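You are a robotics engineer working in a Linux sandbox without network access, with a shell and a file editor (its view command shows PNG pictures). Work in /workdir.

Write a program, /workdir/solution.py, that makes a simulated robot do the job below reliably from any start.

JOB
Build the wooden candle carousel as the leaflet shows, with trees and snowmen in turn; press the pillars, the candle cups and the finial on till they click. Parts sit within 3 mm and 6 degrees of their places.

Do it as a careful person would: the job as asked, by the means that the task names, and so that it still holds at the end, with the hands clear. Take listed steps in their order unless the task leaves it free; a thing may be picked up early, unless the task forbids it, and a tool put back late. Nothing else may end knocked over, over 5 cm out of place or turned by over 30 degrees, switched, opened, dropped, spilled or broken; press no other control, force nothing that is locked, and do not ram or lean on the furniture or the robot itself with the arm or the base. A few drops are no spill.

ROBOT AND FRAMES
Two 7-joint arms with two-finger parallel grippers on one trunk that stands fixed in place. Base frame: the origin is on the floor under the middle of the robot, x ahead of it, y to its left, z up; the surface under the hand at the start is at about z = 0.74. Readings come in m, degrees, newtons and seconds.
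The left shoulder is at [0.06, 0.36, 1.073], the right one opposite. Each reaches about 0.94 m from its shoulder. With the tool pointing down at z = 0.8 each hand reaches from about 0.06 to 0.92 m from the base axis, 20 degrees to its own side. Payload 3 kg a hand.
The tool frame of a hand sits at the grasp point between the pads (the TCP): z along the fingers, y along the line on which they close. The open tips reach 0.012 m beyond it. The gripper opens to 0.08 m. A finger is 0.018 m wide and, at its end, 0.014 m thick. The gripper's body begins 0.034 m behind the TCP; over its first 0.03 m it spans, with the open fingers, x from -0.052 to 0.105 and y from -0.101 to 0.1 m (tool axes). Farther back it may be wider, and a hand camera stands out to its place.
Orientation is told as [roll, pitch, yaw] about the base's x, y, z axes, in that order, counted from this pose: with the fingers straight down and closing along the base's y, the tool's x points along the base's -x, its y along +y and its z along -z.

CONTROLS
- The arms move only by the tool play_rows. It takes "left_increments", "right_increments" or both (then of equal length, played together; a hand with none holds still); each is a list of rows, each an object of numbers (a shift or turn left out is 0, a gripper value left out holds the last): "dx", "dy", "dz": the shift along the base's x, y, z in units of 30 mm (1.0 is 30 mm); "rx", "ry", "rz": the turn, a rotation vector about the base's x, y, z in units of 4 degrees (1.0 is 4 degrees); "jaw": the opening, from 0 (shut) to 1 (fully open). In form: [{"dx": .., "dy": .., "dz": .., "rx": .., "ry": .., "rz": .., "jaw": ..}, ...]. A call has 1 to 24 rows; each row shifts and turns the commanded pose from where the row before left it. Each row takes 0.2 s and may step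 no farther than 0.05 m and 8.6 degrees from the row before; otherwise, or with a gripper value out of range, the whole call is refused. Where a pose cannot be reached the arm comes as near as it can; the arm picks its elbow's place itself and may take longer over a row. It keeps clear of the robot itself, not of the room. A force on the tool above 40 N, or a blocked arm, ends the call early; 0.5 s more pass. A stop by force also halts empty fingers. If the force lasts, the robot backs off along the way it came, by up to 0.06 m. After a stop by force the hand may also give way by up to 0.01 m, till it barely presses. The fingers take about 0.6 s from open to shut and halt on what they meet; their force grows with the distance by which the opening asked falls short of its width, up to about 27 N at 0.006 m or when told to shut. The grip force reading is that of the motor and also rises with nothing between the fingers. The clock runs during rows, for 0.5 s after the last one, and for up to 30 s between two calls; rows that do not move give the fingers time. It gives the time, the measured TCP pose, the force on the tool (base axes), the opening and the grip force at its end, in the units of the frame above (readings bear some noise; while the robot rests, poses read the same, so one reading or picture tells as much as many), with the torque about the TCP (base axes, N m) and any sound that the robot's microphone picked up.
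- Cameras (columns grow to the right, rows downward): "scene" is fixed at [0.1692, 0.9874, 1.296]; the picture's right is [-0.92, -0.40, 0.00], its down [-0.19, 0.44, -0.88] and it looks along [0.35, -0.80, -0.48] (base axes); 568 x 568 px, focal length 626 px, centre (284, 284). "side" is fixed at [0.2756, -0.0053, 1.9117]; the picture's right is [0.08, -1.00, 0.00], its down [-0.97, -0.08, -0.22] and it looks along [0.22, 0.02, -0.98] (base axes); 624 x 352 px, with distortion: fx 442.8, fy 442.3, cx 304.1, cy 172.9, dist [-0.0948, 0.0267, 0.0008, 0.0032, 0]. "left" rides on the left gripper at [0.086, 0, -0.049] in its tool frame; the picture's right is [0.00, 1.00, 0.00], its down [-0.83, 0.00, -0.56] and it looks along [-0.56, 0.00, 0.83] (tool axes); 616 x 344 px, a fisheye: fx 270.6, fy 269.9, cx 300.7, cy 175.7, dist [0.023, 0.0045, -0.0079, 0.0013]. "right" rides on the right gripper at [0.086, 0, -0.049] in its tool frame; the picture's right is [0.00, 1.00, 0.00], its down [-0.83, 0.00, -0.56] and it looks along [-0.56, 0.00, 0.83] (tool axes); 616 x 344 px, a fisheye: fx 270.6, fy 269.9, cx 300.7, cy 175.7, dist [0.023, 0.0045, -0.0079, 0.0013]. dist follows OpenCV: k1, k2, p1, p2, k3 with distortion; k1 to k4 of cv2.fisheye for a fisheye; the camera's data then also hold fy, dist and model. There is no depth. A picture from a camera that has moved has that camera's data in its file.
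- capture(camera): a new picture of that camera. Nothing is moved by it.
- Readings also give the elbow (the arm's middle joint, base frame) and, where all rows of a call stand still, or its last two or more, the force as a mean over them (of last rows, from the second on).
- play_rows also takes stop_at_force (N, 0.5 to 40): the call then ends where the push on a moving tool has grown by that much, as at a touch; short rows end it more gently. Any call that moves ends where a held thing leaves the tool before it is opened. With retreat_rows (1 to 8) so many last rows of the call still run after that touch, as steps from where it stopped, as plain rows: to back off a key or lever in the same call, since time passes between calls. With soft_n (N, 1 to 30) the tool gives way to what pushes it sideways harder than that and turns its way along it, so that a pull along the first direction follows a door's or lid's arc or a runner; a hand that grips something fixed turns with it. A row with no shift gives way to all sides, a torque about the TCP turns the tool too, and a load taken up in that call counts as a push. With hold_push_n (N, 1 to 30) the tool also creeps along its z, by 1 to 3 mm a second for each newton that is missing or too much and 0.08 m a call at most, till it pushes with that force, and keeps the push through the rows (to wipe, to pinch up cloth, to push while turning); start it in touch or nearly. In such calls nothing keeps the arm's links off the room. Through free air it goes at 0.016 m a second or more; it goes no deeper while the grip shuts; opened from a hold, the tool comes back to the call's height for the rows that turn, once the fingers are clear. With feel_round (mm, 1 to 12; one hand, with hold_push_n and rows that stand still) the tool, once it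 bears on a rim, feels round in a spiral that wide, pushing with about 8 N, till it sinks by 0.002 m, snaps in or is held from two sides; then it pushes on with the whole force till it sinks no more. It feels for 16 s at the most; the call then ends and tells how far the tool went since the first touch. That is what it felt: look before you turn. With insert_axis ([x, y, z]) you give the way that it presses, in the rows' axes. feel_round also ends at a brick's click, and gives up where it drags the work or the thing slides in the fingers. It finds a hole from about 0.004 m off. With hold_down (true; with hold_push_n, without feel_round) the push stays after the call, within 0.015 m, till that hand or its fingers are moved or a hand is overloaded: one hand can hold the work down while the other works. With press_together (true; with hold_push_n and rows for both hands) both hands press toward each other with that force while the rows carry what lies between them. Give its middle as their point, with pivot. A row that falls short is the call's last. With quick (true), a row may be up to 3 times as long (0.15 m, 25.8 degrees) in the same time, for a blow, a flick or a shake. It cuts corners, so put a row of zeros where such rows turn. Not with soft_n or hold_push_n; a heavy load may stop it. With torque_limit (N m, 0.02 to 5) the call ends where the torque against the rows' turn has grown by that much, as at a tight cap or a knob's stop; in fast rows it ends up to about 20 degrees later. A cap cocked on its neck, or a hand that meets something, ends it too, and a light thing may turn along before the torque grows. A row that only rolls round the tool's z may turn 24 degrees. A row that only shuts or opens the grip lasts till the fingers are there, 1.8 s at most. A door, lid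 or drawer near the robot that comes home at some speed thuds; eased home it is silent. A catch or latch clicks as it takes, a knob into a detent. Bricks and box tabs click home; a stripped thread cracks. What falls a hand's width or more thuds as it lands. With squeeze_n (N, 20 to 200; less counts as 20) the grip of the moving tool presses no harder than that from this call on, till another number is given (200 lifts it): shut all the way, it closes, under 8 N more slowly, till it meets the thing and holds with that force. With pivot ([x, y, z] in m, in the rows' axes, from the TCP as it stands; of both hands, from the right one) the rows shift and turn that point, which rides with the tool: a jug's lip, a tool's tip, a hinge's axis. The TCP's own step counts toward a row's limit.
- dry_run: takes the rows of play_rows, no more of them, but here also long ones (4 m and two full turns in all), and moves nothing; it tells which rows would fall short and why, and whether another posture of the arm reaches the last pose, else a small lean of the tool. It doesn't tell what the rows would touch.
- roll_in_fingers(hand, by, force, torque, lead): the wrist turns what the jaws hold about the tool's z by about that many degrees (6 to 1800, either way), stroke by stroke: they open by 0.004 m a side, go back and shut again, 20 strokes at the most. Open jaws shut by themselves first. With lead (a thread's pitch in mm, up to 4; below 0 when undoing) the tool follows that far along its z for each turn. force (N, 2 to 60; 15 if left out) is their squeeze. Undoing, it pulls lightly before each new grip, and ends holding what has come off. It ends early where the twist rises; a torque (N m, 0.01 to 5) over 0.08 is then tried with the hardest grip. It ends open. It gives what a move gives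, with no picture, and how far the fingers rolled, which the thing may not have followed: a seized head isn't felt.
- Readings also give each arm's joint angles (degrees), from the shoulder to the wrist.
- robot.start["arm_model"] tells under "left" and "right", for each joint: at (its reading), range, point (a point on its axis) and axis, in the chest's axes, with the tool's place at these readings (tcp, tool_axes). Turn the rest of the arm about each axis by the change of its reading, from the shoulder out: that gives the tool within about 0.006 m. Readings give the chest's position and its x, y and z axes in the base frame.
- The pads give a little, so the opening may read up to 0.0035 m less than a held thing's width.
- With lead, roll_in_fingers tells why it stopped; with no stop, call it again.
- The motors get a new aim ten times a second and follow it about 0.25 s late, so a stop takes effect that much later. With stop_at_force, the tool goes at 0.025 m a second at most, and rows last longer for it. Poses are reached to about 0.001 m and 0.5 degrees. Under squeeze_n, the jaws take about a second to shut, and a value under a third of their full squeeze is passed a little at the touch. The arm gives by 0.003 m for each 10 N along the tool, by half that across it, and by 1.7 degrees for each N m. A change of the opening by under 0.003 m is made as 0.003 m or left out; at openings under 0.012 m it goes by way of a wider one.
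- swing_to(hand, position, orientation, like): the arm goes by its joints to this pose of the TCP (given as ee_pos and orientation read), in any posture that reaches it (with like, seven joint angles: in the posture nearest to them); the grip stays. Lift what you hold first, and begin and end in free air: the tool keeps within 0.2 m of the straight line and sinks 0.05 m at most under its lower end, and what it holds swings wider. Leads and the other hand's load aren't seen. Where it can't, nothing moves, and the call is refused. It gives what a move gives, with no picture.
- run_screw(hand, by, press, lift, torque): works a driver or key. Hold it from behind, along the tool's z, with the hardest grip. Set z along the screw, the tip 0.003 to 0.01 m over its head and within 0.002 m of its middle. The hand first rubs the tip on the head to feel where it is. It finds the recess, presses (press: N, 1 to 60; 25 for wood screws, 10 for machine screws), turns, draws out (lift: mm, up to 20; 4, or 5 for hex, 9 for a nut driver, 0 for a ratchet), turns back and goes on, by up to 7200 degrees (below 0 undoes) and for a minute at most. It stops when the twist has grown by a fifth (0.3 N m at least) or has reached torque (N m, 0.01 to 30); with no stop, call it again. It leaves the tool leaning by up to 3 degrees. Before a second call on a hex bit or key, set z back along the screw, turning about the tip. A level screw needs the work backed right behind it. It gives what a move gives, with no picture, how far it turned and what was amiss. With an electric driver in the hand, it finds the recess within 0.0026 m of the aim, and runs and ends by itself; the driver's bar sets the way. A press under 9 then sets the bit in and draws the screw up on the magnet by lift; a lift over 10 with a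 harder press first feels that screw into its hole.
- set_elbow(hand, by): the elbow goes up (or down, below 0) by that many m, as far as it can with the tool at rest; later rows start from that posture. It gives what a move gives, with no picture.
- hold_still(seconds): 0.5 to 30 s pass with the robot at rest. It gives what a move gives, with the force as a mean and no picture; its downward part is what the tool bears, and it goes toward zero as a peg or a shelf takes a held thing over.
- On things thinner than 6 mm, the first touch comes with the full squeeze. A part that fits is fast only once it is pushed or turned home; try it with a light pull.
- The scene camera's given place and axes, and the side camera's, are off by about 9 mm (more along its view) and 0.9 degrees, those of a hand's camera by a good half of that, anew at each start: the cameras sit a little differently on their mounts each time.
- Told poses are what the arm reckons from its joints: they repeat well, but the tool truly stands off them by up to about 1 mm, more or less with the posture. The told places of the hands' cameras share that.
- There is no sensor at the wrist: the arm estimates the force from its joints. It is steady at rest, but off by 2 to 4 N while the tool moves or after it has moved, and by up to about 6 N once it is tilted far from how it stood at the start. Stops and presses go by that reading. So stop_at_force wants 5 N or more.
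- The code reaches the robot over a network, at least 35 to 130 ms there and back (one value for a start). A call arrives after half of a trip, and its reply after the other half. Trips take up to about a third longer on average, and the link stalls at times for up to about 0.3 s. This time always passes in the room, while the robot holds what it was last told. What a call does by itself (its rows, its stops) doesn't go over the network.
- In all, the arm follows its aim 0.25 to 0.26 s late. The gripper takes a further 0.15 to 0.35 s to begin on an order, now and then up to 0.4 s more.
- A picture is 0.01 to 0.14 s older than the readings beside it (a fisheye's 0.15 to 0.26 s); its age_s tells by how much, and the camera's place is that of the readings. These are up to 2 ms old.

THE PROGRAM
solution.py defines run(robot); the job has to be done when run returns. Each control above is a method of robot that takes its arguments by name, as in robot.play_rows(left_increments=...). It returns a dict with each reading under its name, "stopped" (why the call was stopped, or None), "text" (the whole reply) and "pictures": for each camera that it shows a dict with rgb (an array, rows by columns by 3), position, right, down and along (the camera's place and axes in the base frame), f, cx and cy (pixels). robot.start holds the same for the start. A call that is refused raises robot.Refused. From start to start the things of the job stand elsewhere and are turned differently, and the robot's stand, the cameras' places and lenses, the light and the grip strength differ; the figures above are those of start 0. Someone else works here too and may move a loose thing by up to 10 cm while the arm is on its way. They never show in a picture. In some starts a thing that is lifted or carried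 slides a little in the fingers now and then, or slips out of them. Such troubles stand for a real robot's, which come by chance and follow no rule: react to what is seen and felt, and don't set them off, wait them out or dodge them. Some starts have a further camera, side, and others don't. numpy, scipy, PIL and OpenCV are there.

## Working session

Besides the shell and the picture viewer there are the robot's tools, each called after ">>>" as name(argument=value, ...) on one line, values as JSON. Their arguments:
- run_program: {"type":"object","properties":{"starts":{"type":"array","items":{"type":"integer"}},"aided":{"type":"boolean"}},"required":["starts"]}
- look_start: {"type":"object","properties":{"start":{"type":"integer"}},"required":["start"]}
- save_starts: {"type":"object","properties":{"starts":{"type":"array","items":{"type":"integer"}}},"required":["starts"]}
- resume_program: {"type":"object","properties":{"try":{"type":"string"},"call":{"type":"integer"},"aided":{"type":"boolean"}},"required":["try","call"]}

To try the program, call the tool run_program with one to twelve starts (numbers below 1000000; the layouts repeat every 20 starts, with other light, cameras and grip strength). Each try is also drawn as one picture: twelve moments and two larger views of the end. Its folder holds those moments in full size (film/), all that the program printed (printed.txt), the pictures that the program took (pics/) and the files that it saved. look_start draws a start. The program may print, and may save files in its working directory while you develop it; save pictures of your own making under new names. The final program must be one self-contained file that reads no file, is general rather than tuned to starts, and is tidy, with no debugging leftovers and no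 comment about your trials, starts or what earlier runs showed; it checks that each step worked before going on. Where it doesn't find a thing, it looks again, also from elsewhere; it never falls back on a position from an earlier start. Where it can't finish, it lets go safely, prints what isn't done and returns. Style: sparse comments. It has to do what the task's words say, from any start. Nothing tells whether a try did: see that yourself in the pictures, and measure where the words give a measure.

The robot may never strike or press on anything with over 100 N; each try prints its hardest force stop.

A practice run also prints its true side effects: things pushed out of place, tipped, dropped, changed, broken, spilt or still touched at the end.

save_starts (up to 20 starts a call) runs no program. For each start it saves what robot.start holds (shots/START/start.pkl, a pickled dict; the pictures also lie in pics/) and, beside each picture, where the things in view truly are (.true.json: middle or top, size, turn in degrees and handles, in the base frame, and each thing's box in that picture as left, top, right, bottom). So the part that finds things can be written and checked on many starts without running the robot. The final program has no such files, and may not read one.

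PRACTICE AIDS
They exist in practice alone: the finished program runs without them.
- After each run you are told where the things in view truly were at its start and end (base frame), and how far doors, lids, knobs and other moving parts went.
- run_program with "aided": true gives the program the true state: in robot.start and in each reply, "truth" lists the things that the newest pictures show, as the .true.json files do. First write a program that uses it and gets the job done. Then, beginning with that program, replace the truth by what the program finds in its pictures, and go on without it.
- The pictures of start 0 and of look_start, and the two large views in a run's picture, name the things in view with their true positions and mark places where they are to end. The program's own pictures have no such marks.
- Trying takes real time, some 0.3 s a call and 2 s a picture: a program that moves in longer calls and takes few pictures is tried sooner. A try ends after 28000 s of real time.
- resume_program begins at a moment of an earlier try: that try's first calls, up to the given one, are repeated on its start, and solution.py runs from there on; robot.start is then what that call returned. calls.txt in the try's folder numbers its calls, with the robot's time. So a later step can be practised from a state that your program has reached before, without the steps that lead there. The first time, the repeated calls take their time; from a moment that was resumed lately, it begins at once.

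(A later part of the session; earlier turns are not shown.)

```bash
cd /workdir && cat src/a_head.py src/b_shapes.py
```

```text
"""Builds the wooden candle carousel with two arms and their hand cameras."""
import itertools
from collections import namedtuple

import cv2
import numpy as np
from scipy.optimize import linear_sum_assignment
from scipy.spatial.transform import Rotation

MM = 0.001
EYE = np.eye(3)
UP = EYE[2]


def unit(v):
    return v / (np.linalg.norm(v, axis=-1, keepdims=True) + 1e-12)


def heading(degrees):
    return np.array([np.cos(np.radians(degrees)), np.sin(np.radians(degrees)), 0.0])


def bearing(v):
    return float(np.degrees(np.arctan2(v[1], v[0])))


def wrap(angle, period=360.0):
    return (angle + period / 2) % period - period / 2


def turn(vector):
    return Rotation.from_rotvec(vector).as_matrix()


def spin(degrees):
    return turn(UP * np.radians(degrees))


def apart(a, b):
    return float(np.hypot(a[0] - b[0], a[1] - b[1]))


# ---------------------------------------------------------------- shapes (mm)

TABLE, WOOD, WALNUT, BRASS, RED, GREEN, WHITE, BLACK = range(8)


class Lathe:
    """A turned body: (radius, height[, colour]) from the middle of its foot round to its top."""

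    def __init__(self, colour, points, at=(0, 0, 0)):
        points = [(0, points[0][1])] + list(points) + [(0, points[-1][1])]
        self.colours = np.array([p[2] if len(p) > 2 else colour for p in points[1:]])
        self.profile = np.array([p[:2] for p in points], float) * MM
        self.at = np.array(at, float) * MM
        step = np.diff(self.profile, axis=0)
        self.lengths = np.linalg.norm(step, axis=1)
        self.normals = unit(step[:, ::-1] * (1, -1))
        self.radius = self.profile[:, 0].max()
        self.low, self.high = self.profile[:, 1].min(), self.profile[:, 1].max()
        self.girth = np.full(int((self.high - self.low) / (0.1 * MM)) + 3, -1.0)
        for a, b in zip(self.profile, self.profile[1:]):
            r, z = np.linspace(a, b, 2 + int(abs(b[1] - a[1]) / (0.05 * MM))).T
            np.maximum.at(self.girth, self._level(z), r)

    def _level(self, z):
        return np.clip(((z - self.low) / (0.1 * MM) + 1).astype(int), 0, len(self.girth) - 1)

    def hides(self, points, eye):
        centre = self.at + UP * (self.low + self.high) / 2
        size = np.hypot(self.radius, (self.high - self.low) / 2)
        rays = unit(eye - points)
        middle = ((centre - points) * rays).sum(1)
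        half = size ** 2 - ((centre - points) ** 2).sum(1) + middle ** 2
        half = np.sqrt(np.maximum(half, 0))
        near = np.flatnonzero((half > 0) & (middle + half > MM))
        hidden = np.zeros(len(points), bool)
        first = np.maximum(middle[near] - half[near], 0.8 * MM)
        t = first[:, None] + (middle[near] + half[near] - first)[:, None] * np.linspace(0, 1, 40) ** 1.4
        q = (points[near] - self.at)[:, None] + rays[near, None] * t[..., None]
        hidden[near] = (np.hypot(q[..., 0], q[..., 1]) < self.girth[self._level(q[..., 2])] - 0.15 * MM).any(1)
        return hidden

    def outline(self, eye, step):
        """Rows of point, tangent, outward normal and colour along the edges that face the eye."""
        eye = eye - self.at
        rho, toward = np.hypot(eye[0], eye[1]) + 1e-9, np.arctan2(eye[1], eye[0])
        slope = self.normals[:, 0] * rho
        lead = self.normals[:, 1] * eye[2] - (self.normals * self.profile[:-1]).sum(1)
        rows = []
        for j, (n, (r, z)) in enumerate(zip(self.normals, self.profile)):
            if slope[j] > abs(lead[j]):
                count = max(1, int(self.lengths[j] / step))
                rz = self.profile[j] + np.outer((np.arange(count) + 0.5) / count, self.profile[j + 1] - self.profile[j])
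                for angle in np.arccos(-lead[j] / slope[j]) * np.array([1, -1]):
                    rows.append(np.c_[rz, np.tile([angle, 0, *n, self.colours[j]], (count, 1))])
            if j and r > 0:
                count = max(8, int(2 * np.pi * r / step))
                angle = (np.arange(count) + 0.5) / count * 2 * np.pi
                before, after = (slope[k] * np.cos(angle) + lead[k] > 0 for k in (j - 1, j))
                m = self.normals[j - 1]
                rim = (before != after) & (m[0] * n[1] > m[1] * n[0])
                crease = before & after & (m @ n < 0.8 or self.colours[j] != self.colours[j - 1])
                colour = np.where(after, self.colours[j], self.colours[j - 1])
                colour = np.where(rim, colour, -1)
                rows.append(np.c_[np.tile([r, z], (count, 1)), angle, np.tile([1, *unit(m + n)], (count, 1)),
                                  colour][rim | crease])
        r, z, angle, ring, nr, nz, colour = np.vstack(rows).T
        c, s = np.cos(angle + toward), np.sin(angle + toward)
        tangent = np.where(ring[:, None] > 0, np.c_[-s, c, 0 * c], np.c_[-nz * c, -nz * s, nr])
        return np.c_[self.at + np.c_[r * c, r * s, z], tangent, nr * c, nr * s, nz, colour]


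class Plate:
    """A thin flat convex piece, given by its corners; sides picks the edges that show."""

    def __init__(self, colour, corners, sides=slice(None)):
        self.colour, self.corners, self.sides = colour, np.array(corners, float) * MM, sides

    def hides(self, points, eye):
        a = self.corners
        normal = unit(np.cross(a[1] - a[0], a[2] - a[0]))
        rays = unit(eye - points)
        t = (a[0] - points) @ normal / (rays @ normal + 1e-12)
        inward = np.cross(normal, np.roll(a, -1, 0) - a)
        inside = ((points + rays * t[:, None]) @ inward.T > (a * inward).sum(1)).all(1)
        return inside & (t > 2 * MM) & (t < np.linalg.norm(eye - points, axis=1))

    def outline(self, eye, step):
        rows = []
        for a, b in list(zip(self.corners, np.roll(self.corners, -1, 0)))[self.sides]:
            count = max(1, int(np.linalg.norm(b - a) / step / 2))
            along, out = unit(b - a), a - self.corners.mean(0)
            out = unit(out - along * (out @ along))
            points = a + np.outer((np.arange(count) + 0.5) / count, b - a)
            rows.append(np.c_[points, np.tile([*along, *out, self.colour], (count, 1))])
        return np.vstack(rows)


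def ball(centre, radius, low, high, colour):
    angles = np.linspace(np.arcsin((low - centre) / radius), np.arcsin((high - centre) / radius), 7)
    return [(radius * np.cos(a), centre + radius * np.sin(a), colour) for a in angles]


def peg(colour, radius, height, at):
    return Lathe(colour, [(radius, 0), (radius, height - 1), (radius - 1, height)], at)


def ring(radius, z, count=8, phase=0.0):
    return np.array([radius * heading(phase + 360 * k / count) + z * UP for k in range(count)])


def stem(low, high, count=4):
    return np.outer(np.linspace(low, high, count), UP)


def blade(angle):
    side = [(17, 4.8), (85, 20), (96, 14), (100, 0), (96, -14), (85, -20), (17, -4.8)]
    return Plate(WOOD, np.array([(r, 0.92 * w, 11.4 + 0.39 * w) for r, w in side]) @ spin(angle).T, slice(6))


def slab(x, y, z):
    return np.array([(x[0], y[0], z), (x[1], y[0], z), (x[1], y[1], z), (x[0], y[1], z)], float)


def board(across, up):
    return np.array([(0.5 * v, u, 4 + 0.866 * v) for u in across for v in up])


class Shape:
    """pieces give the edges; marks are (colour, weight, points) by which the thing is spotted."""

    def __init__(self, count, pieces, marks, radius, height, period=0):
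        self.count, self.pieces, self.period = count, pieces, period
        self.marks = [(colour, weight, np.array(points, float) * MM) for colour, weight, points in marks]
        self.radius, self.height = radius * MM, height * MM


BASE_TOP, DISC_TOP, SHOULDER = 21.3, 8, 115.1
CUP_RING, PILLAR_RING, FIGURE_RING = 88, 66, 32
RACK_SLOTS = np.array([(x, y, 7.3) for x in (-32, 32) for y in (-90, -30, 30, 90)]) * MM

SHAPES = {
    'base': Shape(
        1, [Lathe(WALNUT, [(108, BASE_TOP - 10), (108, BASE_TOP - 4), (104, BASE_TOP)]),
            Lathe(BRASS, [(12, 0), (12, 3), (2.5, 3), (2.5, 20), (1.5, 21)], (0, 0, BASE_TOP))]
        + [peg(BRASS, 2.75, 9.5, p) for p in ring(CUP_RING, BASE_TOP, 4)]
        + [peg(WOOD, 2.75, 10, p) for p in ring(PILLAR_RING, BASE_TOP, 4, 45)],
        [(WALNUT, 0.7, ring(98, 21, 20)), (WALNUT, 0.3, ring(60, 21)), (WALNUT, -0.7, ring(120, 15, 20))],
        108, 43, period=90),
    'turntable': Shape(
        1, [Lathe(WOOD, [(47, 0), (47, DISC_TOP)]),
            Lathe(WOOD, [(8.75, DISC_TOP), (8.75, 21.5), (5, 27), (5, 147), (2.4, 147), (2.4, 189.5, BLACK),
                         (1.4, 190.5, BLACK)])]
        + [peg(WOOD, 2.8, 10, p) for p in ring(FIGURE_RING, DISC_TOP, 4)],
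        [(WOOD, 0.7, ring(39, 8, 12)), (WOOD, 0.3, stem(20, 100)), (WOOD, -0.7, ring(57, 6, 12))],
        47, 191, period=90),
    'tree': Shape(
        2, [Lathe(GREEN, [(10.1, 0, WOOD), (10.1, 14.8, WOOD), (12.4, 14.8), (8.8, 26.6), (11.4, 26.6), (6.4, 38.5),
                          (9.4, 38.5), (3.8, 50.7), (6.1, 50.7), (0.2, 62.4)])],
        [(GREEN, 1, stem(22, 50))], 12.4, 62.4),
    'snowman': Shape(
        2, [Lathe(WHITE, [(10.1, 0), *ball(13.8, 11.9, 7.5, 23.4, WHITE), *ball(30.5, 9.8, 24, 37.7, WHITE),
                          (7.5, 37.9, RED), (7.5, 41.7, RED), (7.8, 44.2), (7, 47.6), (5, 50.2), (9, 50.2, BLACK),
                          (9, 51.4, BLACK), (5.4, 51.4, BLACK), (5.4, 60.6, BLACK)])],
        [(BLACK, 0.6, stem(52, 58, 3)), (WHITE, 0.6, stem(8, 28)), (BLACK, -0.5, ring(22, 55))], 11.9, 60.6),
    'pillar': Shape(
        4, [Lathe(WOOD, [(10, 0), (10, 13.7), (6.8, 18.1), (6.9, 19.5), (8.9, 22, RED), (6.9, 23.4, RED), (8.5, 45.5),
                         (7, 94.3), (8.8, 96, RED), (7.1, 98.5, RED), (7.1, 100.2), (10, 105.6), (10, SHOULDER),
                         (2.9, SHOULDER), (2.9, 123.6), (1.9, 124.6)])],
        [(WOOD, 1, stem(8, 112, 9)), (WOOD, -0.7, ring(20, 110))], 10, 124.6),
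    'cup': Shape(
        4, [Lathe(BRASS, [(11, 0), (11, 12), (16, 14.8), (10.5, 15), (10.5, 27.7), (8.5, 27.7), (7.3, 26.4),
                          (7.3, 15)])],
        [(BRASS, 0.4, stem(5, 22, 3)), (BRASS, 0.6, ring(9, 15, 6)), (BRASS, -0.7, ring(27, 14))], 16, 27.7),
    'candle': Shape(
        4, [Lathe(RED, [(6.9, 0), (6.9, 55.9), (5, 59.7), (2.5, 62.7)])],
        [(RED, 1, stem(18, 55, 5))], 6.9, 67),
    'frame': Shape(
        1, [Lathe(WALNUT, [(17, 0), (17, 20), (15, 22), (6, 22), (6, 10)])]
        + [Lathe(WALNUT, [(11, 0), (11, 7), (3.75, 7), (3.75, 3)], p) for p in ring(PILLAR_RING, 0, 4)]
        + [Plate(WALNUT, slab((16, 57), (-7, 7), z) @ spin(a).T, slice(0, 4, 2))
           for a in range(0, 360, 90) for z in (0, 7)],
        [(WALNUT, 0.2, ring(11, 20, 4)), (WALNUT, 0.8, np.vstack([ring(r, 5, 4) for r in (30, 45, 58, 73)])),
         (WALNUT, -0.8, ring(50, 5, 4, 45))], 77, 22, period=90),
    'fan': Shape(
        1, [Lathe(WOOD, [(12, 0), (17, 4), (17, 18.1), (12, 21.3), (12, 33), (10.8, 34.2), (2.8, 34.2), (2.8, 25)])]
        + [blade(a) for a in range(0, 360, 45)],
        [(WOOD, 0.2, ring(9, 25, 4)), (WOOD, 0.8, np.vstack([ring(r, 12) for r in (45, 70, 88)])),
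         (WOOD, -0.8, ring(85, 12, 8, 22.5))], 100, 34.2, period=45),
    'finial': Shape(
        1, [Lathe(RED, [(8.8, 0), (8.8, 11), *ball(22.8, 10.8, 14.4, 33.3, RED), (0.2, 35.3)])],
        [(RED, 1, stem(4, 29)), (RED, -0.7, [(0, 0, -9), (0, 0, 44)])], 10.8, 35.3),
    'rack': Shape(
        1, [Plate(WOOD, slab((-55.5, 55.5), (-120, 120), z)) for z in (0, 7)]
        + [Plate(WOOD, slab((-49.5, -14), (-120, 120), 19))],
        [(WOOD, 1, [(x, y, 8) for x in (-46, 0, 46) for y in (-112, -60, 0, 60, 112)]),
         (WOOD, -0.4, [(x, y, 8) for x in (-68, 68) for y in (-112, -60, 0, 60, 112)]),
         (WOOD, -0.4, [(x, y, 8) for x in (-46, 0, 46) for y in (-131, 131)])], 132, 20, period=360),
    'leaflet': Shape(
        1, [Plate(WHITE, board((-210, 210), (0, 302))[[0, 1, 3, 2]])],
        [(WHITE, 0.6, board(np.linspace(-200, 200, 11), (8,))), (WHITE, 0.4, board((-202, 202), (50, 100, 150))),
         (WHITE, -0.5, [(-14, y, 0) for y in range(-200, 201, 40)]), (WHITE, -0.5, board((-226, 226), (8, 30)))],
        210, 266, period=360),
}


class Thing:
    """A shape at a pose: pos is the middle of its foot, rot turns its own axes into the base frame's."""

    def __init__(self, kind, pos, rot=EYE):
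        self.kind, self.shape = kind, SHAPES[kind]
        self.pos, self.rot = np.array(pos, float), np.array(rot, float)
        self.seated = self.fast = False

    @property
    def axis(self):
        return self.rot[:, 2]

    @property
    def yaw(self):
        return bearing(self.rot[:, 0])

    @property
    def middle(self):
        return self.pos + self.axis * self.shape.height / 2

    @property
    def tip(self):
        return float(np.degrees(np.arccos(np.clip(self.axis[2], -1, 1))))

    @property
    def standing(self):
        return self.axis[2] > 0.9

    def world(self, points):
        return self.pos + np.asarray(points) @ self.rot.T

    def local(self, points):
        return (np.asarray(points) - self.pos) @ self.rot

    def copy(self):
        return Thing(self.kind, self.pos, self.rot)

    def move(self, shift, rot=EYE, pivot=0.0):
        self.pos, self.rot = pivot + rot @ (self.pos - pivot) + shift, rot @ self.rot

    def posts(self):
        """Upright cylinders (x, y, radius, top) that enclose it."""
        if self.kind == 'leaflet':
            rows = [(*p, 6) for p in board(range(-208, 209, 8), range(10, 314, 8))]
        elif self.kind == 'rack':
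            rows = [(x, y, 20, 20) for x in (-37, -12, 12, 37) for y in range(-104, 105, 16)]
        elif self.kind == 'frame':
            rows = [(0, 0, 22, 17)] + [(*p, 7 + r // 15) for r in (26, 36, 46, 56, 66) for p in ring(r, 7, 4)]
        elif self.kind == 'fan':
            rows = [(0, 0, 20, 101), (0, 0, 34, 12)]
        elif self.standing:
            rows = [(*p.at[:2] / MM, (p.at[2] + z) / MM, r / MM) for p in self.shape.pieces
                    for i, (r, z) in enumerate(p.profile)
                    if not any(q >= r - 0.3 * MM and (w > z or w == z and j > i) for j, (q, w) in enumerate(p.profile))]
        else:
            rows = [(0, 0, (p.low + i * 0.1 * MM) / MM, p.girth[max(i - 40, 0):i + 41].max() / MM)
                    for p in self.shape.pieces if not p.at[:2].any() for i in range(1, len(p.girth) + 38, 80)]
        rows = np.array(rows, float) * MM
        at = self.world(rows[:, :3])
        return np.c_[at[:, :2], rows[:, 3], at[:, 2] + rows[:, 3] * (not self.standing)]

    def envelope(self):
        """Points all over it."""
        points = []
        for p in self.shape.pieces:
            if isinstance(p, Lathe):
                points += [p.at + ring(r, z, 6 + int(r / 0.002)) for r, z in p.profile]
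            else:
                points.append(p.outline(UP, 0.004)[:, :3])
        return self.world(np.vstack(points))

    def hides(self, points, eye):
        hidden = np.zeros(len(points), bool)
        rays, middle = unit(points - eye), self.middle - eye
        size = np.hypot(self.shape.radius, self.shape.height / 2) + 0.1 * (self.kind == 'leaflet')
        near = np.flatnonzero(middle @ middle - (rays @ middle) ** 2 < size ** 2)
        if len(near):
            for piece in self.shape.pieces:
                hidden[near] |= piece.hides(self.local(points[near]), self.local(eye))
        return hidden
```

```bash
cd /workdir && cat src/c_vision.py
```

```text
# ---------------------------------------------------------------- seeing

# Mean and spread of each colour as log(r/g), log(g/b), log(g), relative to the table's.
COLOURS = [
    (TABLE, (0, 0, -0.02), (0.018, 0.018, 0.1)),
    (TABLE, (0.02, 0.015, -0.3), (0.03, 0.03, 0.2)),
    (WOOD, (0.33, 0.46, -0.45), (0.05, 0.05, 0.25)),
    (WOOD, (0.25, 0.38, -0.02), (0.035, 0.04, 0.15)),
    (WOOD, (0.15, 0.28, 0.24), (0.05, 0.045, 0.12)),
    (WALNUT, (0.35, 0.26, -0.46), (0.04, 0.04, 0.18)),
    (WALNUT, (0.45, 0.33, -1.1), (0.07, 0.06, 0.3)),
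    (BRASS, (0.38, 1.17, -0.75), (0.07, 0.2, 0.3)),
    (BRASS, (0.28, 0.82, -0.3), (0.05, 0.1, 0.25)),
    (BRASS, (0.1, 0.6, 0.3), (0.08, 0.15, 0.25)),
    (RED, (1.15, 0.13, -1.3), (0.12, 0.06, 0.3)),
    (RED, (0.85, 0.08, -0.75), (0.14, 0.05, 0.25)),
    (GREEN, (-0.38, 0.34, -0.6), (0.09, 0.06, 0.28)),
    (WHITE, (0.08, 0.07, 0.05), (0.03, 0.022, 0.2)),
    (WHITE, (0.05, 0.05, 0.3), (0.03, 0.025, 0.1)),
    (BLACK, (0.05, 0.0, -0.85), (0.03, 0.03, 0.28)),
]
FINGER = np.array([(x, y, z) for x in (-10, 10) for y, z in ((0, 12), (14, 12), (0, -7), (20, -8), (16, -36), (36, -36))]) * MM


def sample(image, uv, border=0.0):
    flat = uv.reshape(-1, 2).astype(np.float32)
    padded = np.pad(flat, ((0, -len(flat) % 1024 or 1024), (0, 0))).reshape(-1, 1024, 2)
    values = cv2.remap(image, padded, None, cv2.INTER_LINEAR, borderValue=border)
    return values.reshape(-1, *image.shape[2:])[:len(flat)].reshape(*uv.shape[:-1], *image.shape[2:])


class Mount:
    """How a hand camera sits off its told place: a shift and a turn in its own axes."""

    def __init__(self):
        self.error = np.zeros(6)
        self.known = False


class View:
    def __init__(self, picture, mount, tcp, tool, width, table):
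        self.rgb, self.mount = picture['rgb'], mount
        self.told = np.array(picture['position'], float)
        u, _, vt = np.linalg.svd(np.array([picture['right'], picture['down'], picture['along']], float))
        self.told_axes = u @ vt
        self.focal = np.array([picture['f'], picture['fy']])
        self.centre = np.array([picture['cx'], picture['cy']])
        self.dist = picture['dist']
        self.tcp, self.tool, self.width = tcp, tool, width
        self.place()
        self.mask_fingers()
        self._classify(table)

    def place(self):
        self.eye = self.told + self.mount.error[:3] @ self.told_axes
        self.axes = turn(self.mount.error[3:]) @ self.told_axes

    def project(self, points):
        c = (points - self.eye) @ self.axes.T
        r = np.hypot(c[..., 0], c[..., 1]) + 1e-12
        angle = np.minimum(np.arctan2(r, c[..., 2]), 1.45)
        t, k = angle * angle, self.dist
        scale = angle * (1 + t * (k[0] + t * (k[1] + t * (k[2] + t * k[3])))) / r
        return self.centre + self.focal * c[..., :2] * scale[..., None]

    def mask_fingers(self):
        rows, columns = self.rgb.shape[:2]
        mask = np.zeros((rows, columns), np.uint8)
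        for side in (1, -1):
            corners = self.tcp + ((FINGER + (0, self.width / 2, 0)) * (1, side, 1)) @ self.tool.T
            cv2.fillConvexPoly(mask, cv2.convexHull(self.project(corners).round().astype(np.int32)), 1)
        margin = 5 if self.mount.known else 41
        v, u = np.indices(mask.shape)
        self.clear = ((cv2.dilate(mask, np.ones((margin, margin), np.uint8)) == 0) & (v > 2) & (v < rows - 3)
                      & (np.hypot(u - self.centre[0], v - self.centre[1]) < 295)).astype(np.float32)

    def _classify(self, table):
        smooth = cv2.GaussianBlur(self.rgb.astype(np.float32), (0, 0), 0.6)
        log = np.log(smooth + 6)
        tone = np.dstack([log[..., 0] - log[..., 1], log[..., 1] - log[..., 2], log[..., 1]])
        uv = self.project(grid(0.008) + UP * table)
        spots = sample(tone, uv[sample(self.clear, uv) > 0.99])
        spots = spots[(spots[:, 2] > 3.6) & (np.abs(spots[:, :2]) < 0.3).all(1)]
        warmth = spots[:, 0] + spots[:, 1]
        reference = np.median(spots[warmth < np.percentile(warmth, 10) + 0.07], axis=0)
        tone -= reference
        odds = np.zeros((8, *tone.shape[:2]), np.float32)
        for colour, mean, spread in COLOURS:
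            far = (((tone - np.float32(mean)) / np.float32(spread)) ** 2).sum(2)
            odds[colour] += (1 + far / 6) ** -4.5 / np.prod(spread)
        odds[WHITE] += 1e6 * (smooth.min(2) > 246) * (reference[2] < 5.52)
        self.colours = odds / (odds.sum(0) + 0.1)
        r, g, b = np.moveaxis(smooth, 2, 0) * np.float32(150 / np.exp(reference[2]))
        self.contrast = np.dstack([(r + g + b) / 3, r - g, (r + g) / 2 - b])

    def edges(self, uv, out, colour, reach):
        """How far the likeliest edge lies from uv along out (px), and its weight."""
        t = np.arange(-reach - 2.5, reach + 0.51, 0.25)
        line = uv[:, None] + out[:, None] * t[:, None]
        along = (out[:, ::-1] * (1, -1))[:, None]
        tone = sum(sample(self.contrast, line[:, 8:] + along * k) for k in (-0.7, 0, 0.7)) / 3
        step = np.linalg.norm(tone[:, 4:] - tone[:, :-4], axis=2)
        inside = np.full(step.shape, 0.4, np.float32)
        for c in np.unique(colour[colour >= 0]):
            inside[colour == c] = sample(self.colours[c], line[colour == c, 2:-10])
        t = t[10:-2]
        peak = np.zeros(step.shape, bool)
        peak[:, 1:-1] = (step[:, 1:-1] >= step[:, 2:]) & (step[:, 1:-1] >= step[:, :-2])
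        merit = np.sqrt(step) * peak * (0.5 + inside) * np.exp(-0.5 * (t / reach) ** 2)
        i, k = np.clip(merit.argmax(1), 1, len(t) - 2), np.arange(len(uv))
        a, b, c = step[k, i - 1], step[k, i], step[k, i + 1]
        offset = t[i] + 0.25 * np.clip(0.5 * (a - c) / np.minimum(a - 2 * b + c, -1e-6), -1, 1)
        return offset, np.clip((b - 2) / 12, 0, 1) * (merit.max(1) > 0)


def grid(step, low=(0.2, -0.62), high=(1.0, 0.8)):
    x, y = np.meshgrid(np.arange(low[0], high[0], step), np.arange(low[1], high[1], step), indexing='ij')
    return np.stack([x, y, 0 * x], -1)


def votes(views, points, colour):
    """The share of that colour at the points, over the views that show them."""
    total, seen = np.zeros(points.shape[:-1]), np.zeros(points.shape[:-1])
    for view in views:
        uv = view.project(points)
        weight = sample(view.clear, uv) / (((points - view.eye) ** 2).sum(-1) + 0.01)
        total += weight * sample(view.colours[colour], uv)
        seen += weight
    return total / (seen + 0.5)


def likeness(views, shape, places, rot):
    return sum(weight * votes(views, places[..., None, :] + points @ rot.T, colour).mean(-1)
               for colour, weight, points in shape.marks)


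def visible_edges(view, things, others):
    rows = []
    for thing in things:
        eye = thing.local(view.eye)
        step = max(np.linalg.norm(thing.middle - view.eye), 0.09) * 2.5 / view.focal[0]
        local = np.vstack([p.outline(eye, step * (2 if getattr(p, 'radius', 0) > 0.05 else 1))
                           for p in thing.shape.pieces])
        rows.append(np.c_[thing.world(local[:, :3]), local[:, 3:6] @ thing.rot.T, local[:, 6:9] @ thing.rot.T,
                          local[:, 9]])
    rows = np.vstack(rows)
    rows = rows[sample(view.clear, view.project(rows[:, :3])) > 0.99]
    for thing in [*things, *others]:
        rows = rows[~thing.hides(rows[:, :3], view.eye)]
    return rows


def refine(views, things, spread, reaches=(4, 2.5, 1.5, 1.5), others=(), pivot=None, axes=EYE, mount=None):
    """Moves the things as one body till their edges lie on the pictures'; returns the share that does.

    spread: how far they may shift (mm) and turn (degrees) along axes. With mount, that is fitted too.
    """
    pivot = things[0].pos.copy() if pivot is None else np.array(pivot)
    spread = np.r_[np.array(spread[:3]) * MM, np.radians(spread[3:]), [6 * MM] * 3, [0.01] * 3]
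    spread[6:] *= mount is not None
    done = np.zeros(12)
    if mount is not None:
        done[6:] = mount.error / spread[6:]
    share = 0.0
    for reach in reaches:
        blocks = []
        for view in views:
            rows = visible_edges(view, things, others)
            if len(rows) < 3:
                continue
            points = rows[:, :3]
            uv = view.project(points)
            slope = np.stack([view.project(points + 1e-5 * e) - uv for e in EYE], -1) / 1e-5
            out = unit(np.einsum('nij,nj->ni', slope, rows[:, 3:6]))[:, ::-1] * (1, -1)
            gain = np.einsum('ni,nij->nj', out, slope)
            sign = np.where((gain * rows[:, 6:9]).sum(1) < 0, -1, 1)[:, None]
            out, gain = out * sign, gain * sign
            offset, weight = view.edges(uv, out, rows[:, 9].astype(int), reach)
            blocks.append(np.c_[offset, weight, rows[:, 9] >= 0, gain @ axes, np.cross(points - pivot, gain) @ axes,
                                -gain @ view.told_axes.T, np.cross(points - view.eye, gain) @ view.axes.T])
        if sum(map(len, blocks)) < 12:
            return 0.0
        data = np.vstack(blocks)
        offset, weight, rim, slope = data[:, 0], data[:, 1], data[:, 2] > 0, data[:, 3:] * spread
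        weight = weight * np.where(rim, 1, 0.5)
        change = np.zeros(12)
        for scale in np.geomspace(reach, max(reach / 4, 0.4), 10):
            w = weight / (1 + ((slope @ change - offset) / scale) ** 2) / 0.8 ** 2
            change = np.linalg.solve(slope.T @ (slope * w[:, None]) + np.eye(12), slope.T @ (w * offset) - done)
        share = float(np.mean(((np.abs(slope @ change - offset) < 0.9) & (weight > 0.15))[rim])) if rim.any() else 0.0
        done += change
        change *= spread
        for thing in things:
            thing.move(axes @ change[:3], turn(axes @ change[3:6]), pivot)
        pivot += axes @ change[:3]
        if mount is not None:
            mount.error += change[6:]
            for view in views:
                view.place()
    return share


def overlaps(thing, others):
    mine = thing.posts()
    for other in others:
        theirs = other.posts()
        gaps = np.linalg.norm(mine[:, None, :2] - theirs[:, :2], axis=2) - mine[:, None, 2] - theirs[:, 2]
        if gaps.min() < -6 * MM and thing.pos[2] < theirs[gaps.min(0) < -6 * MM, 3].max() - 14 * MM:
            return True
    return False


def slack(thing, shift):
    """How freely a fit may move a thing that rests on something."""
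    if thing.standing:
        return shift, shift, 0.7, 0, 0, 3 * bool(thing.shape.period)
    return shift, shift, 1, 3, 3, 8


def best_yaw(views, thing):
    """Turns a disc with pegs to where its pegs show."""
    pegs = np.array([p.at + UP * z * MM for p in thing.shape.pieces if p.at[:2].any() for z in (4, 7)])
    scores = []
    for yaw in range(0, 90, 2):
        points = thing.pos + pegs @ spin(yaw).T
        score = 0.0
        for view in views:
            side = unit(np.cross(points - view.eye, UP)) * 6 * MM
            uv = view.project(np.array([points, points + side, points - side]))
            tone = sample(view.contrast, uv)
            both = np.sqrt(np.maximum(((tone[0] - tone[1]) * (tone[0] - tone[2])).sum(1), 0))
            score += (np.minimum(both, 30) * sample(view.clear, uv).min(0)).sum()
        scores.append(score)
    thing.rot = spin(2 * np.argmax(scores))


def candidates(views, kind, level, rests, area):
    """Likely poses of a kind on a level surface, as (score, thing), best first."""
    shape = SHAPES[kind]
    cell = 8 * MM if shape.radius > 0.04 else 4 * MM
    places = grid(cell, *area).reshape(-1, 3)
    colour, _, points = shape.marks[0]
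    key = points.mean(0)
    found = []
    for tip, lift in rests:
        tipped = turn([0, np.radians(tip), 0])
        period = 360 if 0 < tip < 180 else shape.period * (kind not in ('base', 'turntable'))
        yaws = range(-24, 25, 3) if kind == 'leaflet' else np.arange(0, period or 1, 15 if period == 360 else 6)
        spots = places + UP * (level + lift * MM + (tipped @ key)[2])
        strength = votes(views, spots, colour)
        if kind == 'leaflet':
            strength *= votes(views, spots - (0.025, 0, 0.01), TABLE)
        order = np.argsort(-strength)[:min(int((strength > 0.25).sum()), 2500)]
        for yaw in yaws if len(order) else ():
            rot = spin(yaw) @ tipped
            feet = spots[order] - rot @ key
            scores = likeness(views, shape, feet, rot)
            found += [(scores[i], feet[i], rot) for i in np.argsort(-scores)[:300] if scores[i] > 0.2]
    kept = []
    for score, foot, rot in sorted(found, key=lambda f: -f[0]):
        thing = Thing(kind, foot, rot)
        front = 0 if kind == 'rack' else 2
        if all(apart(thing.middle, k.middle) > min(1.3 * shape.radius, 0.04) or rot[:, front] @ k.rot[:, front] < 0.5
               for _, k in kept):
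            kept.append((score, thing))
            if len(kept) >= 6 + 2 * shape.count:
                break
    return kept


def confirm(views, thing, others, shift=3):
    """Fits the thing to the pictures; returns how well edges and colours then agree (0 to 1)."""
    reaches = (7, 4, 2.5, 1.5, 1.5) if thing.shape.radius > 0.04 else (4, 2.5, 1.5, 1.5)
    if thing.kind in ('base', 'turntable') and thing.standing and shift > 3:
        refine(views, [thing], (shift, shift, 0.7, 0, 0, 0), reaches[:3], others)
        best_yaw(views, thing)
    share = refine(views, [thing], slack(thing, shift), reaches, others, thing.middle)
    return share * agreement(views, thing, others)


def agreement(views, thing, others):
    """The share of the thing's open marks that show their colour."""
    total = seen = 0.0
    for view in views:
        for colour, weight, points in thing.shape.marks:
            if weight > 0:
                points = thing.world(points)
                uv = view.project(points)
                shown = sample(view.clear, uv) / (((points - view.eye) ** 2).sum(-1) + 0.01)
                for other in others:
                    shown[other.hides(points, view.eye)] = 0
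                total += weight * (shown * sample(view.colours[colour], uv)).mean()
                seen += weight * shown.mean()
    return total / (seen + 0.3)
```

```bash
cd /workdir && cat src/d_arm.py src/e_plan.py
```

```text
# ---------------------------------------------------------------- the arms
# A pose is (x, y, z, roll, pitch, yaw) of the TCP; a pitch below 0 leans the hand to its camera's side.

CAMERA, CAMERA_LOOKS = np.array([0.086, 0, -0.049]), np.array([-0.563, 0, 0.826])
MARGINS = (2, 4, 7, 11, 16)
TRAVEL_HEIGHT = 1.1


class Trouble(Exception):
    """A step did not go as it should."""


def tool_axes(poses):
    return Rotation.from_euler('xyz', np.asarray(poses)[..., 3:], degrees=True).as_matrix() * (-1, 1, -1)


def raised(pose, by):
    return np.asarray(pose) + (0, 0, by, 0, 0, 0)


def at_height(pose, z):
    return raised(pose, z - pose[2])


def camera_pose(eye, yaw, pitch):
    pose = np.array([*eye, 0, pitch, yaw], float)
    pose[:3] -= tool_axes(pose) @ CAMERA
    return pose


def shell(low, high, step=6):
    """Points on the faces of the block between two four-sided ends."""
    low, high = np.array(low, float), np.array(high, float)
    counts = [int(np.linalg.norm(d) / step) + 2 for d in (low[1] - low[0], low[3] - low[0], high[0] - low[0])]
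    u, v, w = np.array(list(itertools.product(*(np.linspace(0, 1, n) for n in counts)))).T
    keep = (u % 1 == 0) | (v % 1 == 0) | (w % 1 == 0)
    blend = np.c_[(1 - u) * (1 - v), u * (1 - v), u * v, (1 - u) * v]
    return (blend @ low * (1 - w[:, None]) + blend @ high * w[:, None])[keep] * MM


def globe(centre, radius, count):
    z = 1 - (2 * np.arange(count) + 1) / count
    a = 2.399963 * np.arange(count)
    return (np.array(centre) + radius * np.c_[np.sqrt(1 - z * z) * np.cos(a), np.sqrt(1 - z * z) * np.sin(a), z]) * MM


FINGER_POINTS = np.vstack([shell(slab((-9, 9), (0, 14), 12), slab((-9, 9), (0, 17), -6)),
                           shell(slab((-9, 9), (4, 17), -6), slab((-10.5, 10.5), (14, 30), -34))])
BODY_POINTS = np.vstack([
    shell(slab((-20, 20), (-101, 101), -34), slab((-21, 21), (-101, 101), -100), 7),
    shell(slab((-20, 20), (-30, 30), -50), slab((-32, 32), (-25, 25), -100), 8),
    shell(slab((-52, -28), (-16, 16), -46), slab((-52, -28), (-16, 16), -80)),
    shell([(92, -12, -52), (108, -12, -70), (108, 12, -70), (92, 12, -52)],
          [(71, -12, -64), (89, -12, -84), (89, 12, -84), (71, 12, -64)]),
    shell(slab((20, 86), (-10, 10), -62), slab((20, 86), (-10, 10), -90), 8),
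    np.vstack([ring(r, z, 44) for r, z in ((38, -100), (45, -103), (48, -112), (50, -122), (50, -134), (50, -148))]) * MM,
    globe((0, 62, -130), 28, 120)])
WRIST_POINTS = globe((0, 0, 0), 53, 70)


def finger_points(width):
    points = FINGER_POINTS + (0, width / 2, 0)
    return np.vstack([points, points * (1, -1, 1)])


class Relief:
    """Height maps of the things on the table, grown by each of the margins."""

    LOW, SIZE = np.array([0.0, -0.9]), (1300, 1900)

    def __init__(self, things, table):
        self.table = table
        posts = np.vstack([np.zeros((0, 4))] + [t.posts() for t in things])
        self.posts = posts[np.argsort(posts[:, 3])]
        self.maps = {}

    def heights(self, points, margin):
        if margin not in self.maps:
            image = np.zeros(self.SIZE, np.uint16)
            for x, y, r, top in (self.posts - (*self.LOW, 0, 0)) / MM:
                cv2.circle(image, (round(y * 4), round(x * 4)), round((r + margin) * 4), 10 * (top + margin), -1, shift=2)
            self.maps[margin] = image.ravel()
        i, j = (np.clip((points[..., k] - self.LOW[k]) / MM + 0.5, 0, self.SIZE[k] - 1).astype(np.int32) for k in (0, 1))
        return self.maps[margin][i * self.SIZE[1] + j] * np.float32(0.1 * MM)

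    def lift(self, points, margin):
        """How far each set of points must rise to keep the margin."""
        return (np.maximum(self.heights(points, margin), self.table + margin * MM) - points[..., 2]).max(-1)

    def room(self, poses, width):
        """The widest margin that the hand keeps at each pose, or 0."""
        axes = tool_axes(poses).transpose(0, 2, 1).astype(np.float32)
        body, fingers = (np.float32(poses[:, None, :3]) + np.float32(p) @ axes for p in (BODY_POINTS, finger_points(width)))
        room = np.zeros(len(poses))
        alive = np.flatnonzero(fingers[..., 2].min(1) > self.table + 0.5 * MM)
        for margin in MARGINS:
            alive = alive[(self.heights(fingers[alive], margin) <= fingers[alive, :, 2] + 0.8 * margin * MM).all(1)]
            alive = alive[self.lift(body[alive], margin) <= 0]
            room[alive] = margin
        return room


class Arm:
    def __init__(self, robot, side):
        self.robot, self.side, self.mount = robot, side, Mount()
        self.sign = 1 if side == 'left' else -1
        self.shoulder = np.array(robot.start['chest position']) + (0.06, 0.36 * self.sign, 0)
        self.park = np.array([0.42, 0.66 * self.sign, TRAVEL_HEIGHT, 0, 0, 0])
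        self.reading, self.held, self.clicked = robot.start, None, False
        self.pose = np.zeros(6)
        self.pose = self.unwind(self.measured[None])[0]

    @property
    def measured(self):
        pose = np.r_[self.reading[self.side + '_ee_pos'], self.reading[self.side + '_orientation']]
        pose[5] = self.pose[5] + wrap(pose[5] - self.pose[5])
        return pose

    @property
    def width(self):
        return self.reading[self.side + '_width']

    def azimuth(self, poses):
        d = poses[:, :3] - 0.207 * tool_axes(poses)[..., 2] - self.shoulder
        return np.degrees(np.arctan2(d[:, 1], d[:, 0]))

    def unwind(self, poses):
        """The same poses, with the yaw counted the way that the last joint can turn."""
        middle = self.azimuth(poses) - 45 * self.sign
        return np.c_[poses[:, :5], middle + wrap(poses[:, 5] - middle)]

    def posture(self, poses):
        """With the elbow up: how far inside its limits the arm is (about mm), and points on wrist and forearm."""
        axes = tool_axes(poses)
        z = axes[..., 2]
        knuckle = poses[:, :3] - 0.207 * z
        back = -unit((knuckle - self.shoulder) * (1, 1, 0))
        for _ in range(5):
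            wrist = knuckle + 0.088 * back
            span = np.linalg.norm(wrist - self.shoulder, axis=1)
            out = (wrist - self.shoulder) / span[:, None]
            dip = np.arccos(np.clip((span ** 2 + 0.393 ** 2 - 0.327 ** 2) / (2 * 0.393 * span), -1, 1)) + 0.211
            forearm = out * np.cos(dip)[:, None] - unit(UP - out * out[:, 2:]) * np.sin(dip)[:, None]
            straight = (forearm * z).sum(1)
            back = unit(back - unit(forearm - z * straight[:, None]) * 3)
            back = unit(back - z * (back * z).sum(1, keepdims=True))
        hinge = np.cross(z, back)
        twist = np.degrees(np.arccos(np.clip((hinge * unit(np.cross(UP, out))).sum(1), -1, 1)))
        roll = poses[:, 5] - self.azimuth(poses)
        roll += wrap(np.degrees(np.arctan2((back * axes[..., 1]).sum(1), (back * axes[..., 0]).sum(1))) - roll)
        ease = np.min([(0.712 - span) / MM, (span - 0.27) / MM, (np.minimum(wrist, knuckle)[:, 0] - 0.2) / MM,
                       2 * (152 - np.abs(roll + 45 * self.sign)), 2 * (100 - twist), 300 * (1.08 - straight)], 0)
        centres = np.stack([knuckle + 0.04 * z, knuckle, knuckle - 0.04 * z]
                           + [wrist + hinge * side - forearm * d for side in (-0.04, 0.04) for d in (0, 0.09, 0.18)], 1)
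        return ease, (centres[:, :, None] + WRIST_POINTS).reshape(len(poses), -1, 3)

    def ease(self, poses, relief):
        ease, wrist = self.posture(poses)
        return np.where(relief.lift(wrist, 11) > 0, -1.0, ease)

    def route(self, start, end, relief, width, held=None):
        """Poses from start to end that clear everything, and low with a load; None if out of reach."""
        best = None
        across = np.r_[np.cross(unit((end - start)[:3] * (1, 1, 0)), UP), 0, 0, 0]
        local = np.vstack([BODY_POINTS[::2], finger_points(width)[::2]] + ([held.envelope()] if held else []))
        far = apart(start, end) > 0.03
        for bow in (0, -0.1, 0.1, -0.2, 0.2) if far else (0,):
            count = int((np.linalg.norm((end - start) * (1, 1, 0, 0, 0.002, 0.002)) + 2 * abs(bow)) / 0.012) + 3
            t = np.linspace(0, 1, count)[:, None]
            poses = start + (end - start) * t + across * bow * 4 * t * (1 - t)
            poses[:, 2] = max(min(start[2], end[2]), relief.table + 0.24 * (far and not held))
            points = poses[:, None, :3] + local @ tool_axes(poses).transpose(0, 2, 1)
            lift = np.maximum(relief.lift(points, 16) + 0.008, relief.lift(self.posture(poses)[1], 16) + 0.01)
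            z = poses[:, 2] + np.maximum(lift, 0)
            z = np.max([z, np.r_[z[1:], z[-1]], np.r_[z[0], z[:-1]]], 0)
            z[0], z[-1] = max(z[0], start[2]), max(z[-1], end[2])
            poses[:, 2] = np.minimum(np.maximum.accumulate(z), np.maximum.accumulate(z[::-1])[::-1])
            ease = self.posture(poses)[0]
            cost = poses[:, 2].mean() + 0.3 * abs(bow)
            if ease.min() > min(ease[0], 0) - 3 and (best is None or cost < best[0]):
                best = cost, np.vstack([poses, end])
            if best is not None and held is None:
                break
        return None if best is None else best[1]

    def spaced(self, poses, pace):
        """Poses a row apart along the way, at about pace (m) a row and closer at both ends."""
        poses = np.vstack([self.pose, poses])
        steps = np.diff(poses, axis=0)
        length = np.r_[0, np.cumsum(np.maximum(np.linalg.norm(steps[:, :3], axis=1) / pace,
                                               np.linalg.norm(steps[:, 3:], axis=1) / min(8, 300 * pace)) + 1e-6)]
        count = int(np.ceil(length[-1]))
        shares = np.ones(count) if count < 3 else np.r_[0.35, 0.7, np.ones(count - 2), 0.7, 0.35]
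        marks = np.cumsum(shares) / shares.sum() * length[-1]
        return np.stack([np.interp(marks, length, column) for column in poses.T], 1)

    def rows(self, poses):
        poses = np.vstack([self.pose, poses])
        axes = tool_axes(poses)
        turns = Rotation.from_matrix(axes[1:] @ axes[:-1].transpose(0, 2, 1)).as_rotvec(degrees=True)
        values = np.c_[np.diff(poses[:, :3], axis=0) / 0.03, turns / 4]
        return [dict(zip(('dx', 'dy', 'dz', 'rx', 'ry', 'rz'), map(float, v))) for v in values]

    def can_follow(self, *legs):
        poses = np.vstack([leg[np.unique(np.linspace(0, len(leg) - 1, 24 // len(legs)).astype(int))] for leg in legs])
        try:
            reply = self.robot.dry_run(**{self.side + '_increments': self.rows(poses)})
        except self.robot.Refused as refusal:
            note('dry refused', refusal)
            return False
        note('dry', self.side, reply['text'][:400] if 'fall short' in reply['text'] else 'ok')
        return 'fall short' not in reply['text']

    def play(self, rows, **options):
        self.reading = self.robot.play_rows(**{self.side + '_increments': rows}, **options)
        self.clicked |= any(word in str(self.reading.get('heard')) for word in ('snap', 'click'))
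        note('play', self, len(rows), options)
        short = any('out of reach' in key for key in self.reading)
        return self.reading['stopped'] or ('out of reach' if short else None)

    def follow(self, poses, pace=0.04, jaw=None, settle=0, **options):
        """Moves along the poses; returns why it stopped early, or None."""
        marks = self.spaced(poses, pace)
        rows = self.rows(marks)
        if jaw is not None:
            rows[0]['jaw'] = min(jaw / 0.08, 1.0)
        rows += [{'dx': 0.0}] * settle
        for first in range(0, len(rows), 24):
            stopped = self.play(rows[first:first + 24], **options)
            self.pose = marks[min(first + 24, len(marks)) - 1]
            if stopped:
                self.pose = self.measured
                return stopped
        return None

    def move(self, poses, pace=0.04, **options):
        stopped = self.follow(poses, pace, **options)
        if stopped:
            raise Trouble(f'the {self.side} arm stopped: {stopped}')
        if self.held and self.width < 0.002:
            raise Trouble(f'the {self.held.kind} slipped out')

    def jaws(self, width):
        self.play([{'jaw': min(width / 0.08, 1.0)}])

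    def look(self, table):
        pose = self.measured
        picture = self.robot.capture(camera=self.side)['pictures'][self.side]
        note('picture', self, picture, pose)
        return View(picture, self.mount, pose[:3], tool_axes(pose), self.width, table)

    def holding(self, pose=None):
        """The held thing where it is in the room."""
        pose = self.measured if pose is None else pose
        axes = tool_axes(pose)
        return Thing(self.held.kind, pose[:3] + axes @ self.held.pos, axes @ self.held.rot)

    @property
    def swivel(self):
        return abs(self.reading[self.side + '_joint angles'][2])

    def raise_elbow(self):
        if self.swivel > 12:
            try:
                self.reading = self.robot.set_elbow(hand=self.side, by=0.15)
                note('play', self, 0, 'elbow')
            except self.robot.Refused as refusal:
                note('elbow refused', refusal)
                pass

    def untwist(self):
        """Takes the plain posture with the elbow up, at the parking place."""
        try:
            self.reading = self.robot.swing_to(hand=self.side, position=[float(v) for v in raised(self.park, 0.05)[:3]],
                                               orientation=[0.0, 0.0, 0.0], like=[-40, -18, 0, 131, 0, 67, -40])
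            note('play', self, 0, 'swing')
        except self.robot.Refused as refusal:
            note('swing refused', refusal)
            return
        self.pose = self.unwind(self.measured[None])[0]


def in_tool(thing, pose):
    axes = tool_axes(pose)
    return Thing(thing.kind, (thing.pos - pose[:3]) @ axes, axes.T @ thing.rot)


# ---------------------------------------------------------------- planning

# heights: where to grip it along its axis, best first; floor: how low the fingertips may reach on it; opening: to pass over it;
# pitch: the handiest; depth: how far it goes on to its seat; rests: how it can lie, as (tip, height of its foot).
Part = namedtuple('Part', 'heights floor opening pitch depth clicks rests')
PARTS = {
    'turntable': Part((168, 110, 70), 0, 24, 0, 18, False, [(104, 47.6)]),
    'tree': Part((33, 24, 43), 0, 38, -33, 10, False, [(95, 13.6)]),
    'snowman': Part((36, 30, 16), 0, 37, -33, 10, False, [(94, 12.9)]),
    'pillar': Part((108, 80, 50), 0, 34, -8, 10, True, [(90, 10)]),
    'cup': Part((0,), 15.6, 36, -8, 9.5, True, [(71, 10.4), (113, 20.5), (180, 27.7)]),
    'candle': Part((48, 36), 0, 28, -8, 12.7, False, [(90, 6.9)]),
    'frame': Part((0,), 1.2, 28, -16, 79, False, []),
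    'fan': Part((0,), 21.8, 38, 0, 43.5, False, []),
    'finial': Part((22.8,), 0, 36, 55, 9.3, True, [(85, 8.8)]),
}
PITCHES = (-36, -33, -30, -24, -16, -8, 0, 8, 16, 24, 32, 40)
YAWS = np.arange(0, 360, 12)
FRAME_GRIP = 48 * MM
HOVER = 0.04

Move = namedtuple('Move', 'cost arm part pick goal place')


def grid_of_poses(pitches, yaws):
    return np.array([(0, 0, 0, 0, pitch, yaw) for pitch in pitches for yaw in yaws], float)


def pick_poses(part, table, poses=None):
    """Hand poses that grip the part; poses gives their pitches and yaws."""
    spec = PARTS[part.kind]
    if poses is None:
        yaws = YAWS if abs(part.axis[2]) > 0.97 else bearing(part.axis) + np.array([0, 180])
        poses = grid_of_poses(PITCHES, part.yaw + np.arange(0, 360, 90) if part.kind == 'frame' else yaws)
    x, z = tool_axes(poses)[..., 0], tool_axes(poses)[..., 2]
    reach = 12 * np.abs(z @ part.axis) + 9 * np.abs(x @ part.axis)
    level = max(part.envelope()[:, 2].min(), table)
    found = []
    for height in spec.heights[:1] if part.standing else spec.heights:
        height = np.maximum(height, spec.floor + reach)
        if part.kind == 'cup':
            height = np.where(z @ part.axis > 0, 11.4 - reach, height)
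        tcp = part.pos + np.outer(height * MM, part.axis)
        if part.kind == 'frame':
            tcp += unit(x * (1, 1, 0)) * FRAME_GRIP
        low = level + (1.2 + 12 * np.abs(z[:, 2]) + 9 * np.abs(x[:, 2])) * MM
        found.append(np.c_[tcp + z * (np.maximum(low - tcp[:, 2], 0) / z[:, 2])[:, None], poses[:, 3:]])
    return np.vstack(found)


def place_poses(held, goal, yaws=YAWS):
    """Hand poses that bring the held thing to the goal."""
    upright = np.degrees(np.arctan2(held.axis[0], -held.axis[2]))
    if abs(goal.axis[2]) < 0.97:
        poses = np.array([(0, 0, 0, 0, upright + goal.tip, bearing(goal.axis)),
                          (0, 0, 0, 0, upright - goal.tip, bearing(-goal.axis))])
    else:
        poses = grid_of_poses([upright + 180 * (not goal.standing)], yaws)
    poses[:, 4] = wrap(poses[:, 4])
    if held.kind == 'frame':
        own = (tool_axes(poses) @ held.rot)[:, :, 0]
        poses[:, 5] += wrap(goal.yaw - np.degrees(np.arctan2(own[:, 1], own[:, 0])), 90)
    poses[:, :3] = goal.pos - tool_axes(poses) @ held.pos
    return poses


def resting(kind, spot, level, rest=(0, 0), yaw=0):
    thing = Thing(kind, spot, spin(yaw) @ turn([0, np.radians(rest[0]), 0]))
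    thing.pos += spot - thing.middle
    thing.pos[2] = level + rest[1] * MM
    return thing


class Planner:
    """Finds the hand poses for a move that keep well clear of everything and well within reach."""

    def __init__(self, arms, things, table):
        self.arms, self.table = arms, table
        self.picked, self.reliefs = {}, {}
        self.suppose(things)

    def suppose(self, things):
        self.things, self.relief, self.placed = things, Relief(things, self.table), {}

    def without(self, part):
        if part not in self.reliefs:
            self.reliefs[part] = Relief([t for t in self.things if t is not part], self.table)
        return self.reliefs[part]

    def rate(self, poses, opening, relief):
        """For each arm: what the poses that it can take cost, and those poses."""
        poses = poses[(poses[:, 4] > -60) & (poses[:, 4] < 95)]
        room = relief.room(poses, opening) if len(poses) else np.zeros(0)
        poses, cost = poses[room > 0], np.interp(room[room > 0], MARGINS, (9, 3, 1, 0.3, 0))
        options = {}
        for arm in self.arms if len(poses) else ():
            own = arm.unwind(poses)
            ease = np.minimum(arm.ease(own, relief), arm.posture(raised(own, 0.1))[0] + 15)
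            if (ease > 0).any():
                options[arm] = (cost + np.maximum(60 - ease, 0) ** 2 / 700)[ease > 0], own[ease > 0]
        return options

    def picks(self, part, instead=None):
        """Ways to take the part, by arm and by how it then sits in the hand."""
        if part not in self.picked:
            spec, groups = PARTS[part.kind], {}
            poses = pick_poses(part, self.table)
            body = poses[:, None, :3] + BODY_POINTS[::2] @ tool_axes(poses).transpose(0, 2, 1)
            poses = poses[Relief([part], self.table).lift(body, 2) <= 0]
            for arm, options in self.rate(poses, spec.opening * MM, self.without(instead or part)).items():
                for cost, pose in zip(*options):
                    held = in_tool(part, pose)
                    key = tuple(np.round(np.r_[held.pos / MM, held.axis * 50]))
                    cost += abs(np.degrees(np.arctan2(held.axis[0], -held.axis[2])) - spec.pitch) / (4 if part.kind == 'frame' else 20)
                    cost += min(max(abs(part.local(pose[:3])[2] / MM - spec.heights[0]) - 6, 0) / 3, 2) * bool(spec.heights[0])
                    groups.setdefault((arm, key), (held, []))[1].append(np.r_[cost, pose])
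            self.picked[part] = {key: (held, np.array(rows)) for key, (held, rows) in groups.items()}
        return self.picked[part]

    def moves(self, part, goal, instead=None):
        found = []
        for (arm, key), (held, picks) in self.picks(part, instead).items():
            if (key, goal) not in self.placed:
                poses = place_poses(held, goal, YAWS if part.kind != 'frame' else np.arange(0, 360, 90))
                self.placed[key, goal] = self.rate(poses, PARTS[part.kind].opening * MM, self.relief)
            if arm in self.placed[key, goal]:
                costs, places = self.placed[key, goal][arm]
                total = picks[:, :1] + costs + np.abs(picks[:, 6:] - places[:, 5]) / 200
                i, j = np.unravel_index(total.argmin(), total.shape)
                found.append(Move(total[i, j], arm, part, picks[i, 1:], goal, places[j]))
        return found

    def direct(self, parts, seats):
        """Moves of parts to seats, best first; a pairing that leaves the rest no way comes later."""
        moves = [[self.moves(p, s) if p.kind == s.kind else [] for s in seats] for p in parts]
        costs = np.array([[min([m.cost for m in cell] + [40]) for cell in row] for row in moves])
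        pairs = set(zip(*linear_sum_assignment(costs)))
        ranked = [(m.cost + 4 * ((i, j) not in pairs), m) for i, row in enumerate(moves)
                  for j, cell in enumerate(row) for m in cell]
        return [m for _, m in sorted(ranked, key=lambda r: r[0])]

    def free_spots(self, kind, area, near, count=3):
        spots = np.array([p for p in grid(0.02).reshape(-1, 3) if cv2.pointPolygonTest(area, tuple(p[:2]), False) > 0])
        posts = self.relief.posts
        gap = (np.linalg.norm(spots[:, None, :2] - posts[:, :2], axis=2) - posts[:, 2]).min(1) - SHAPES[kind].radius
        merit = np.minimum(gap, 0.1) - 0.12 * np.linalg.norm(spots[:, :2] - near[:2], axis=1)
        found = []
        for i in np.argsort(-merit):
            if gap[i] > 0.025 and len(found) < count and all(apart(spots[i], f) > 0.09 for f in found):
                found.append(spots[i])
        return found

    def relays(self, part, seats, area):
        """Moves to the table after which the part is easier to bring to a seat, best first."""
        found = []
        rests = [r for r in PARTS[part.kind].rests if r[0] < min(part.tip + 15, 170)]
        for spot in self.free_spots(part.kind, area, seats[0].pos):
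            goals = [resting(part.kind, spot, self.table, yaw=yaw) for yaw in ((0, 30, 60) if part.kind == 'frame' else (0,))]
            goals += [resting(part.kind, spot, self.table, rest, yaw) for rest in rests for yaw in range(0, 360, 45)]
            for goal in goals:
                moves = self.moves(part, goal)
                if moves:
                    onward = [m.cost for s in seats if s.kind == part.kind for m in self.moves(goal, s, part)]
                    onward = min(onward + [30 + goal.tip / 5])
                    found += [m._replace(cost=m.cost + onward) for m in moves]
        return sorted(found, key=lambda m: m.cost)
```

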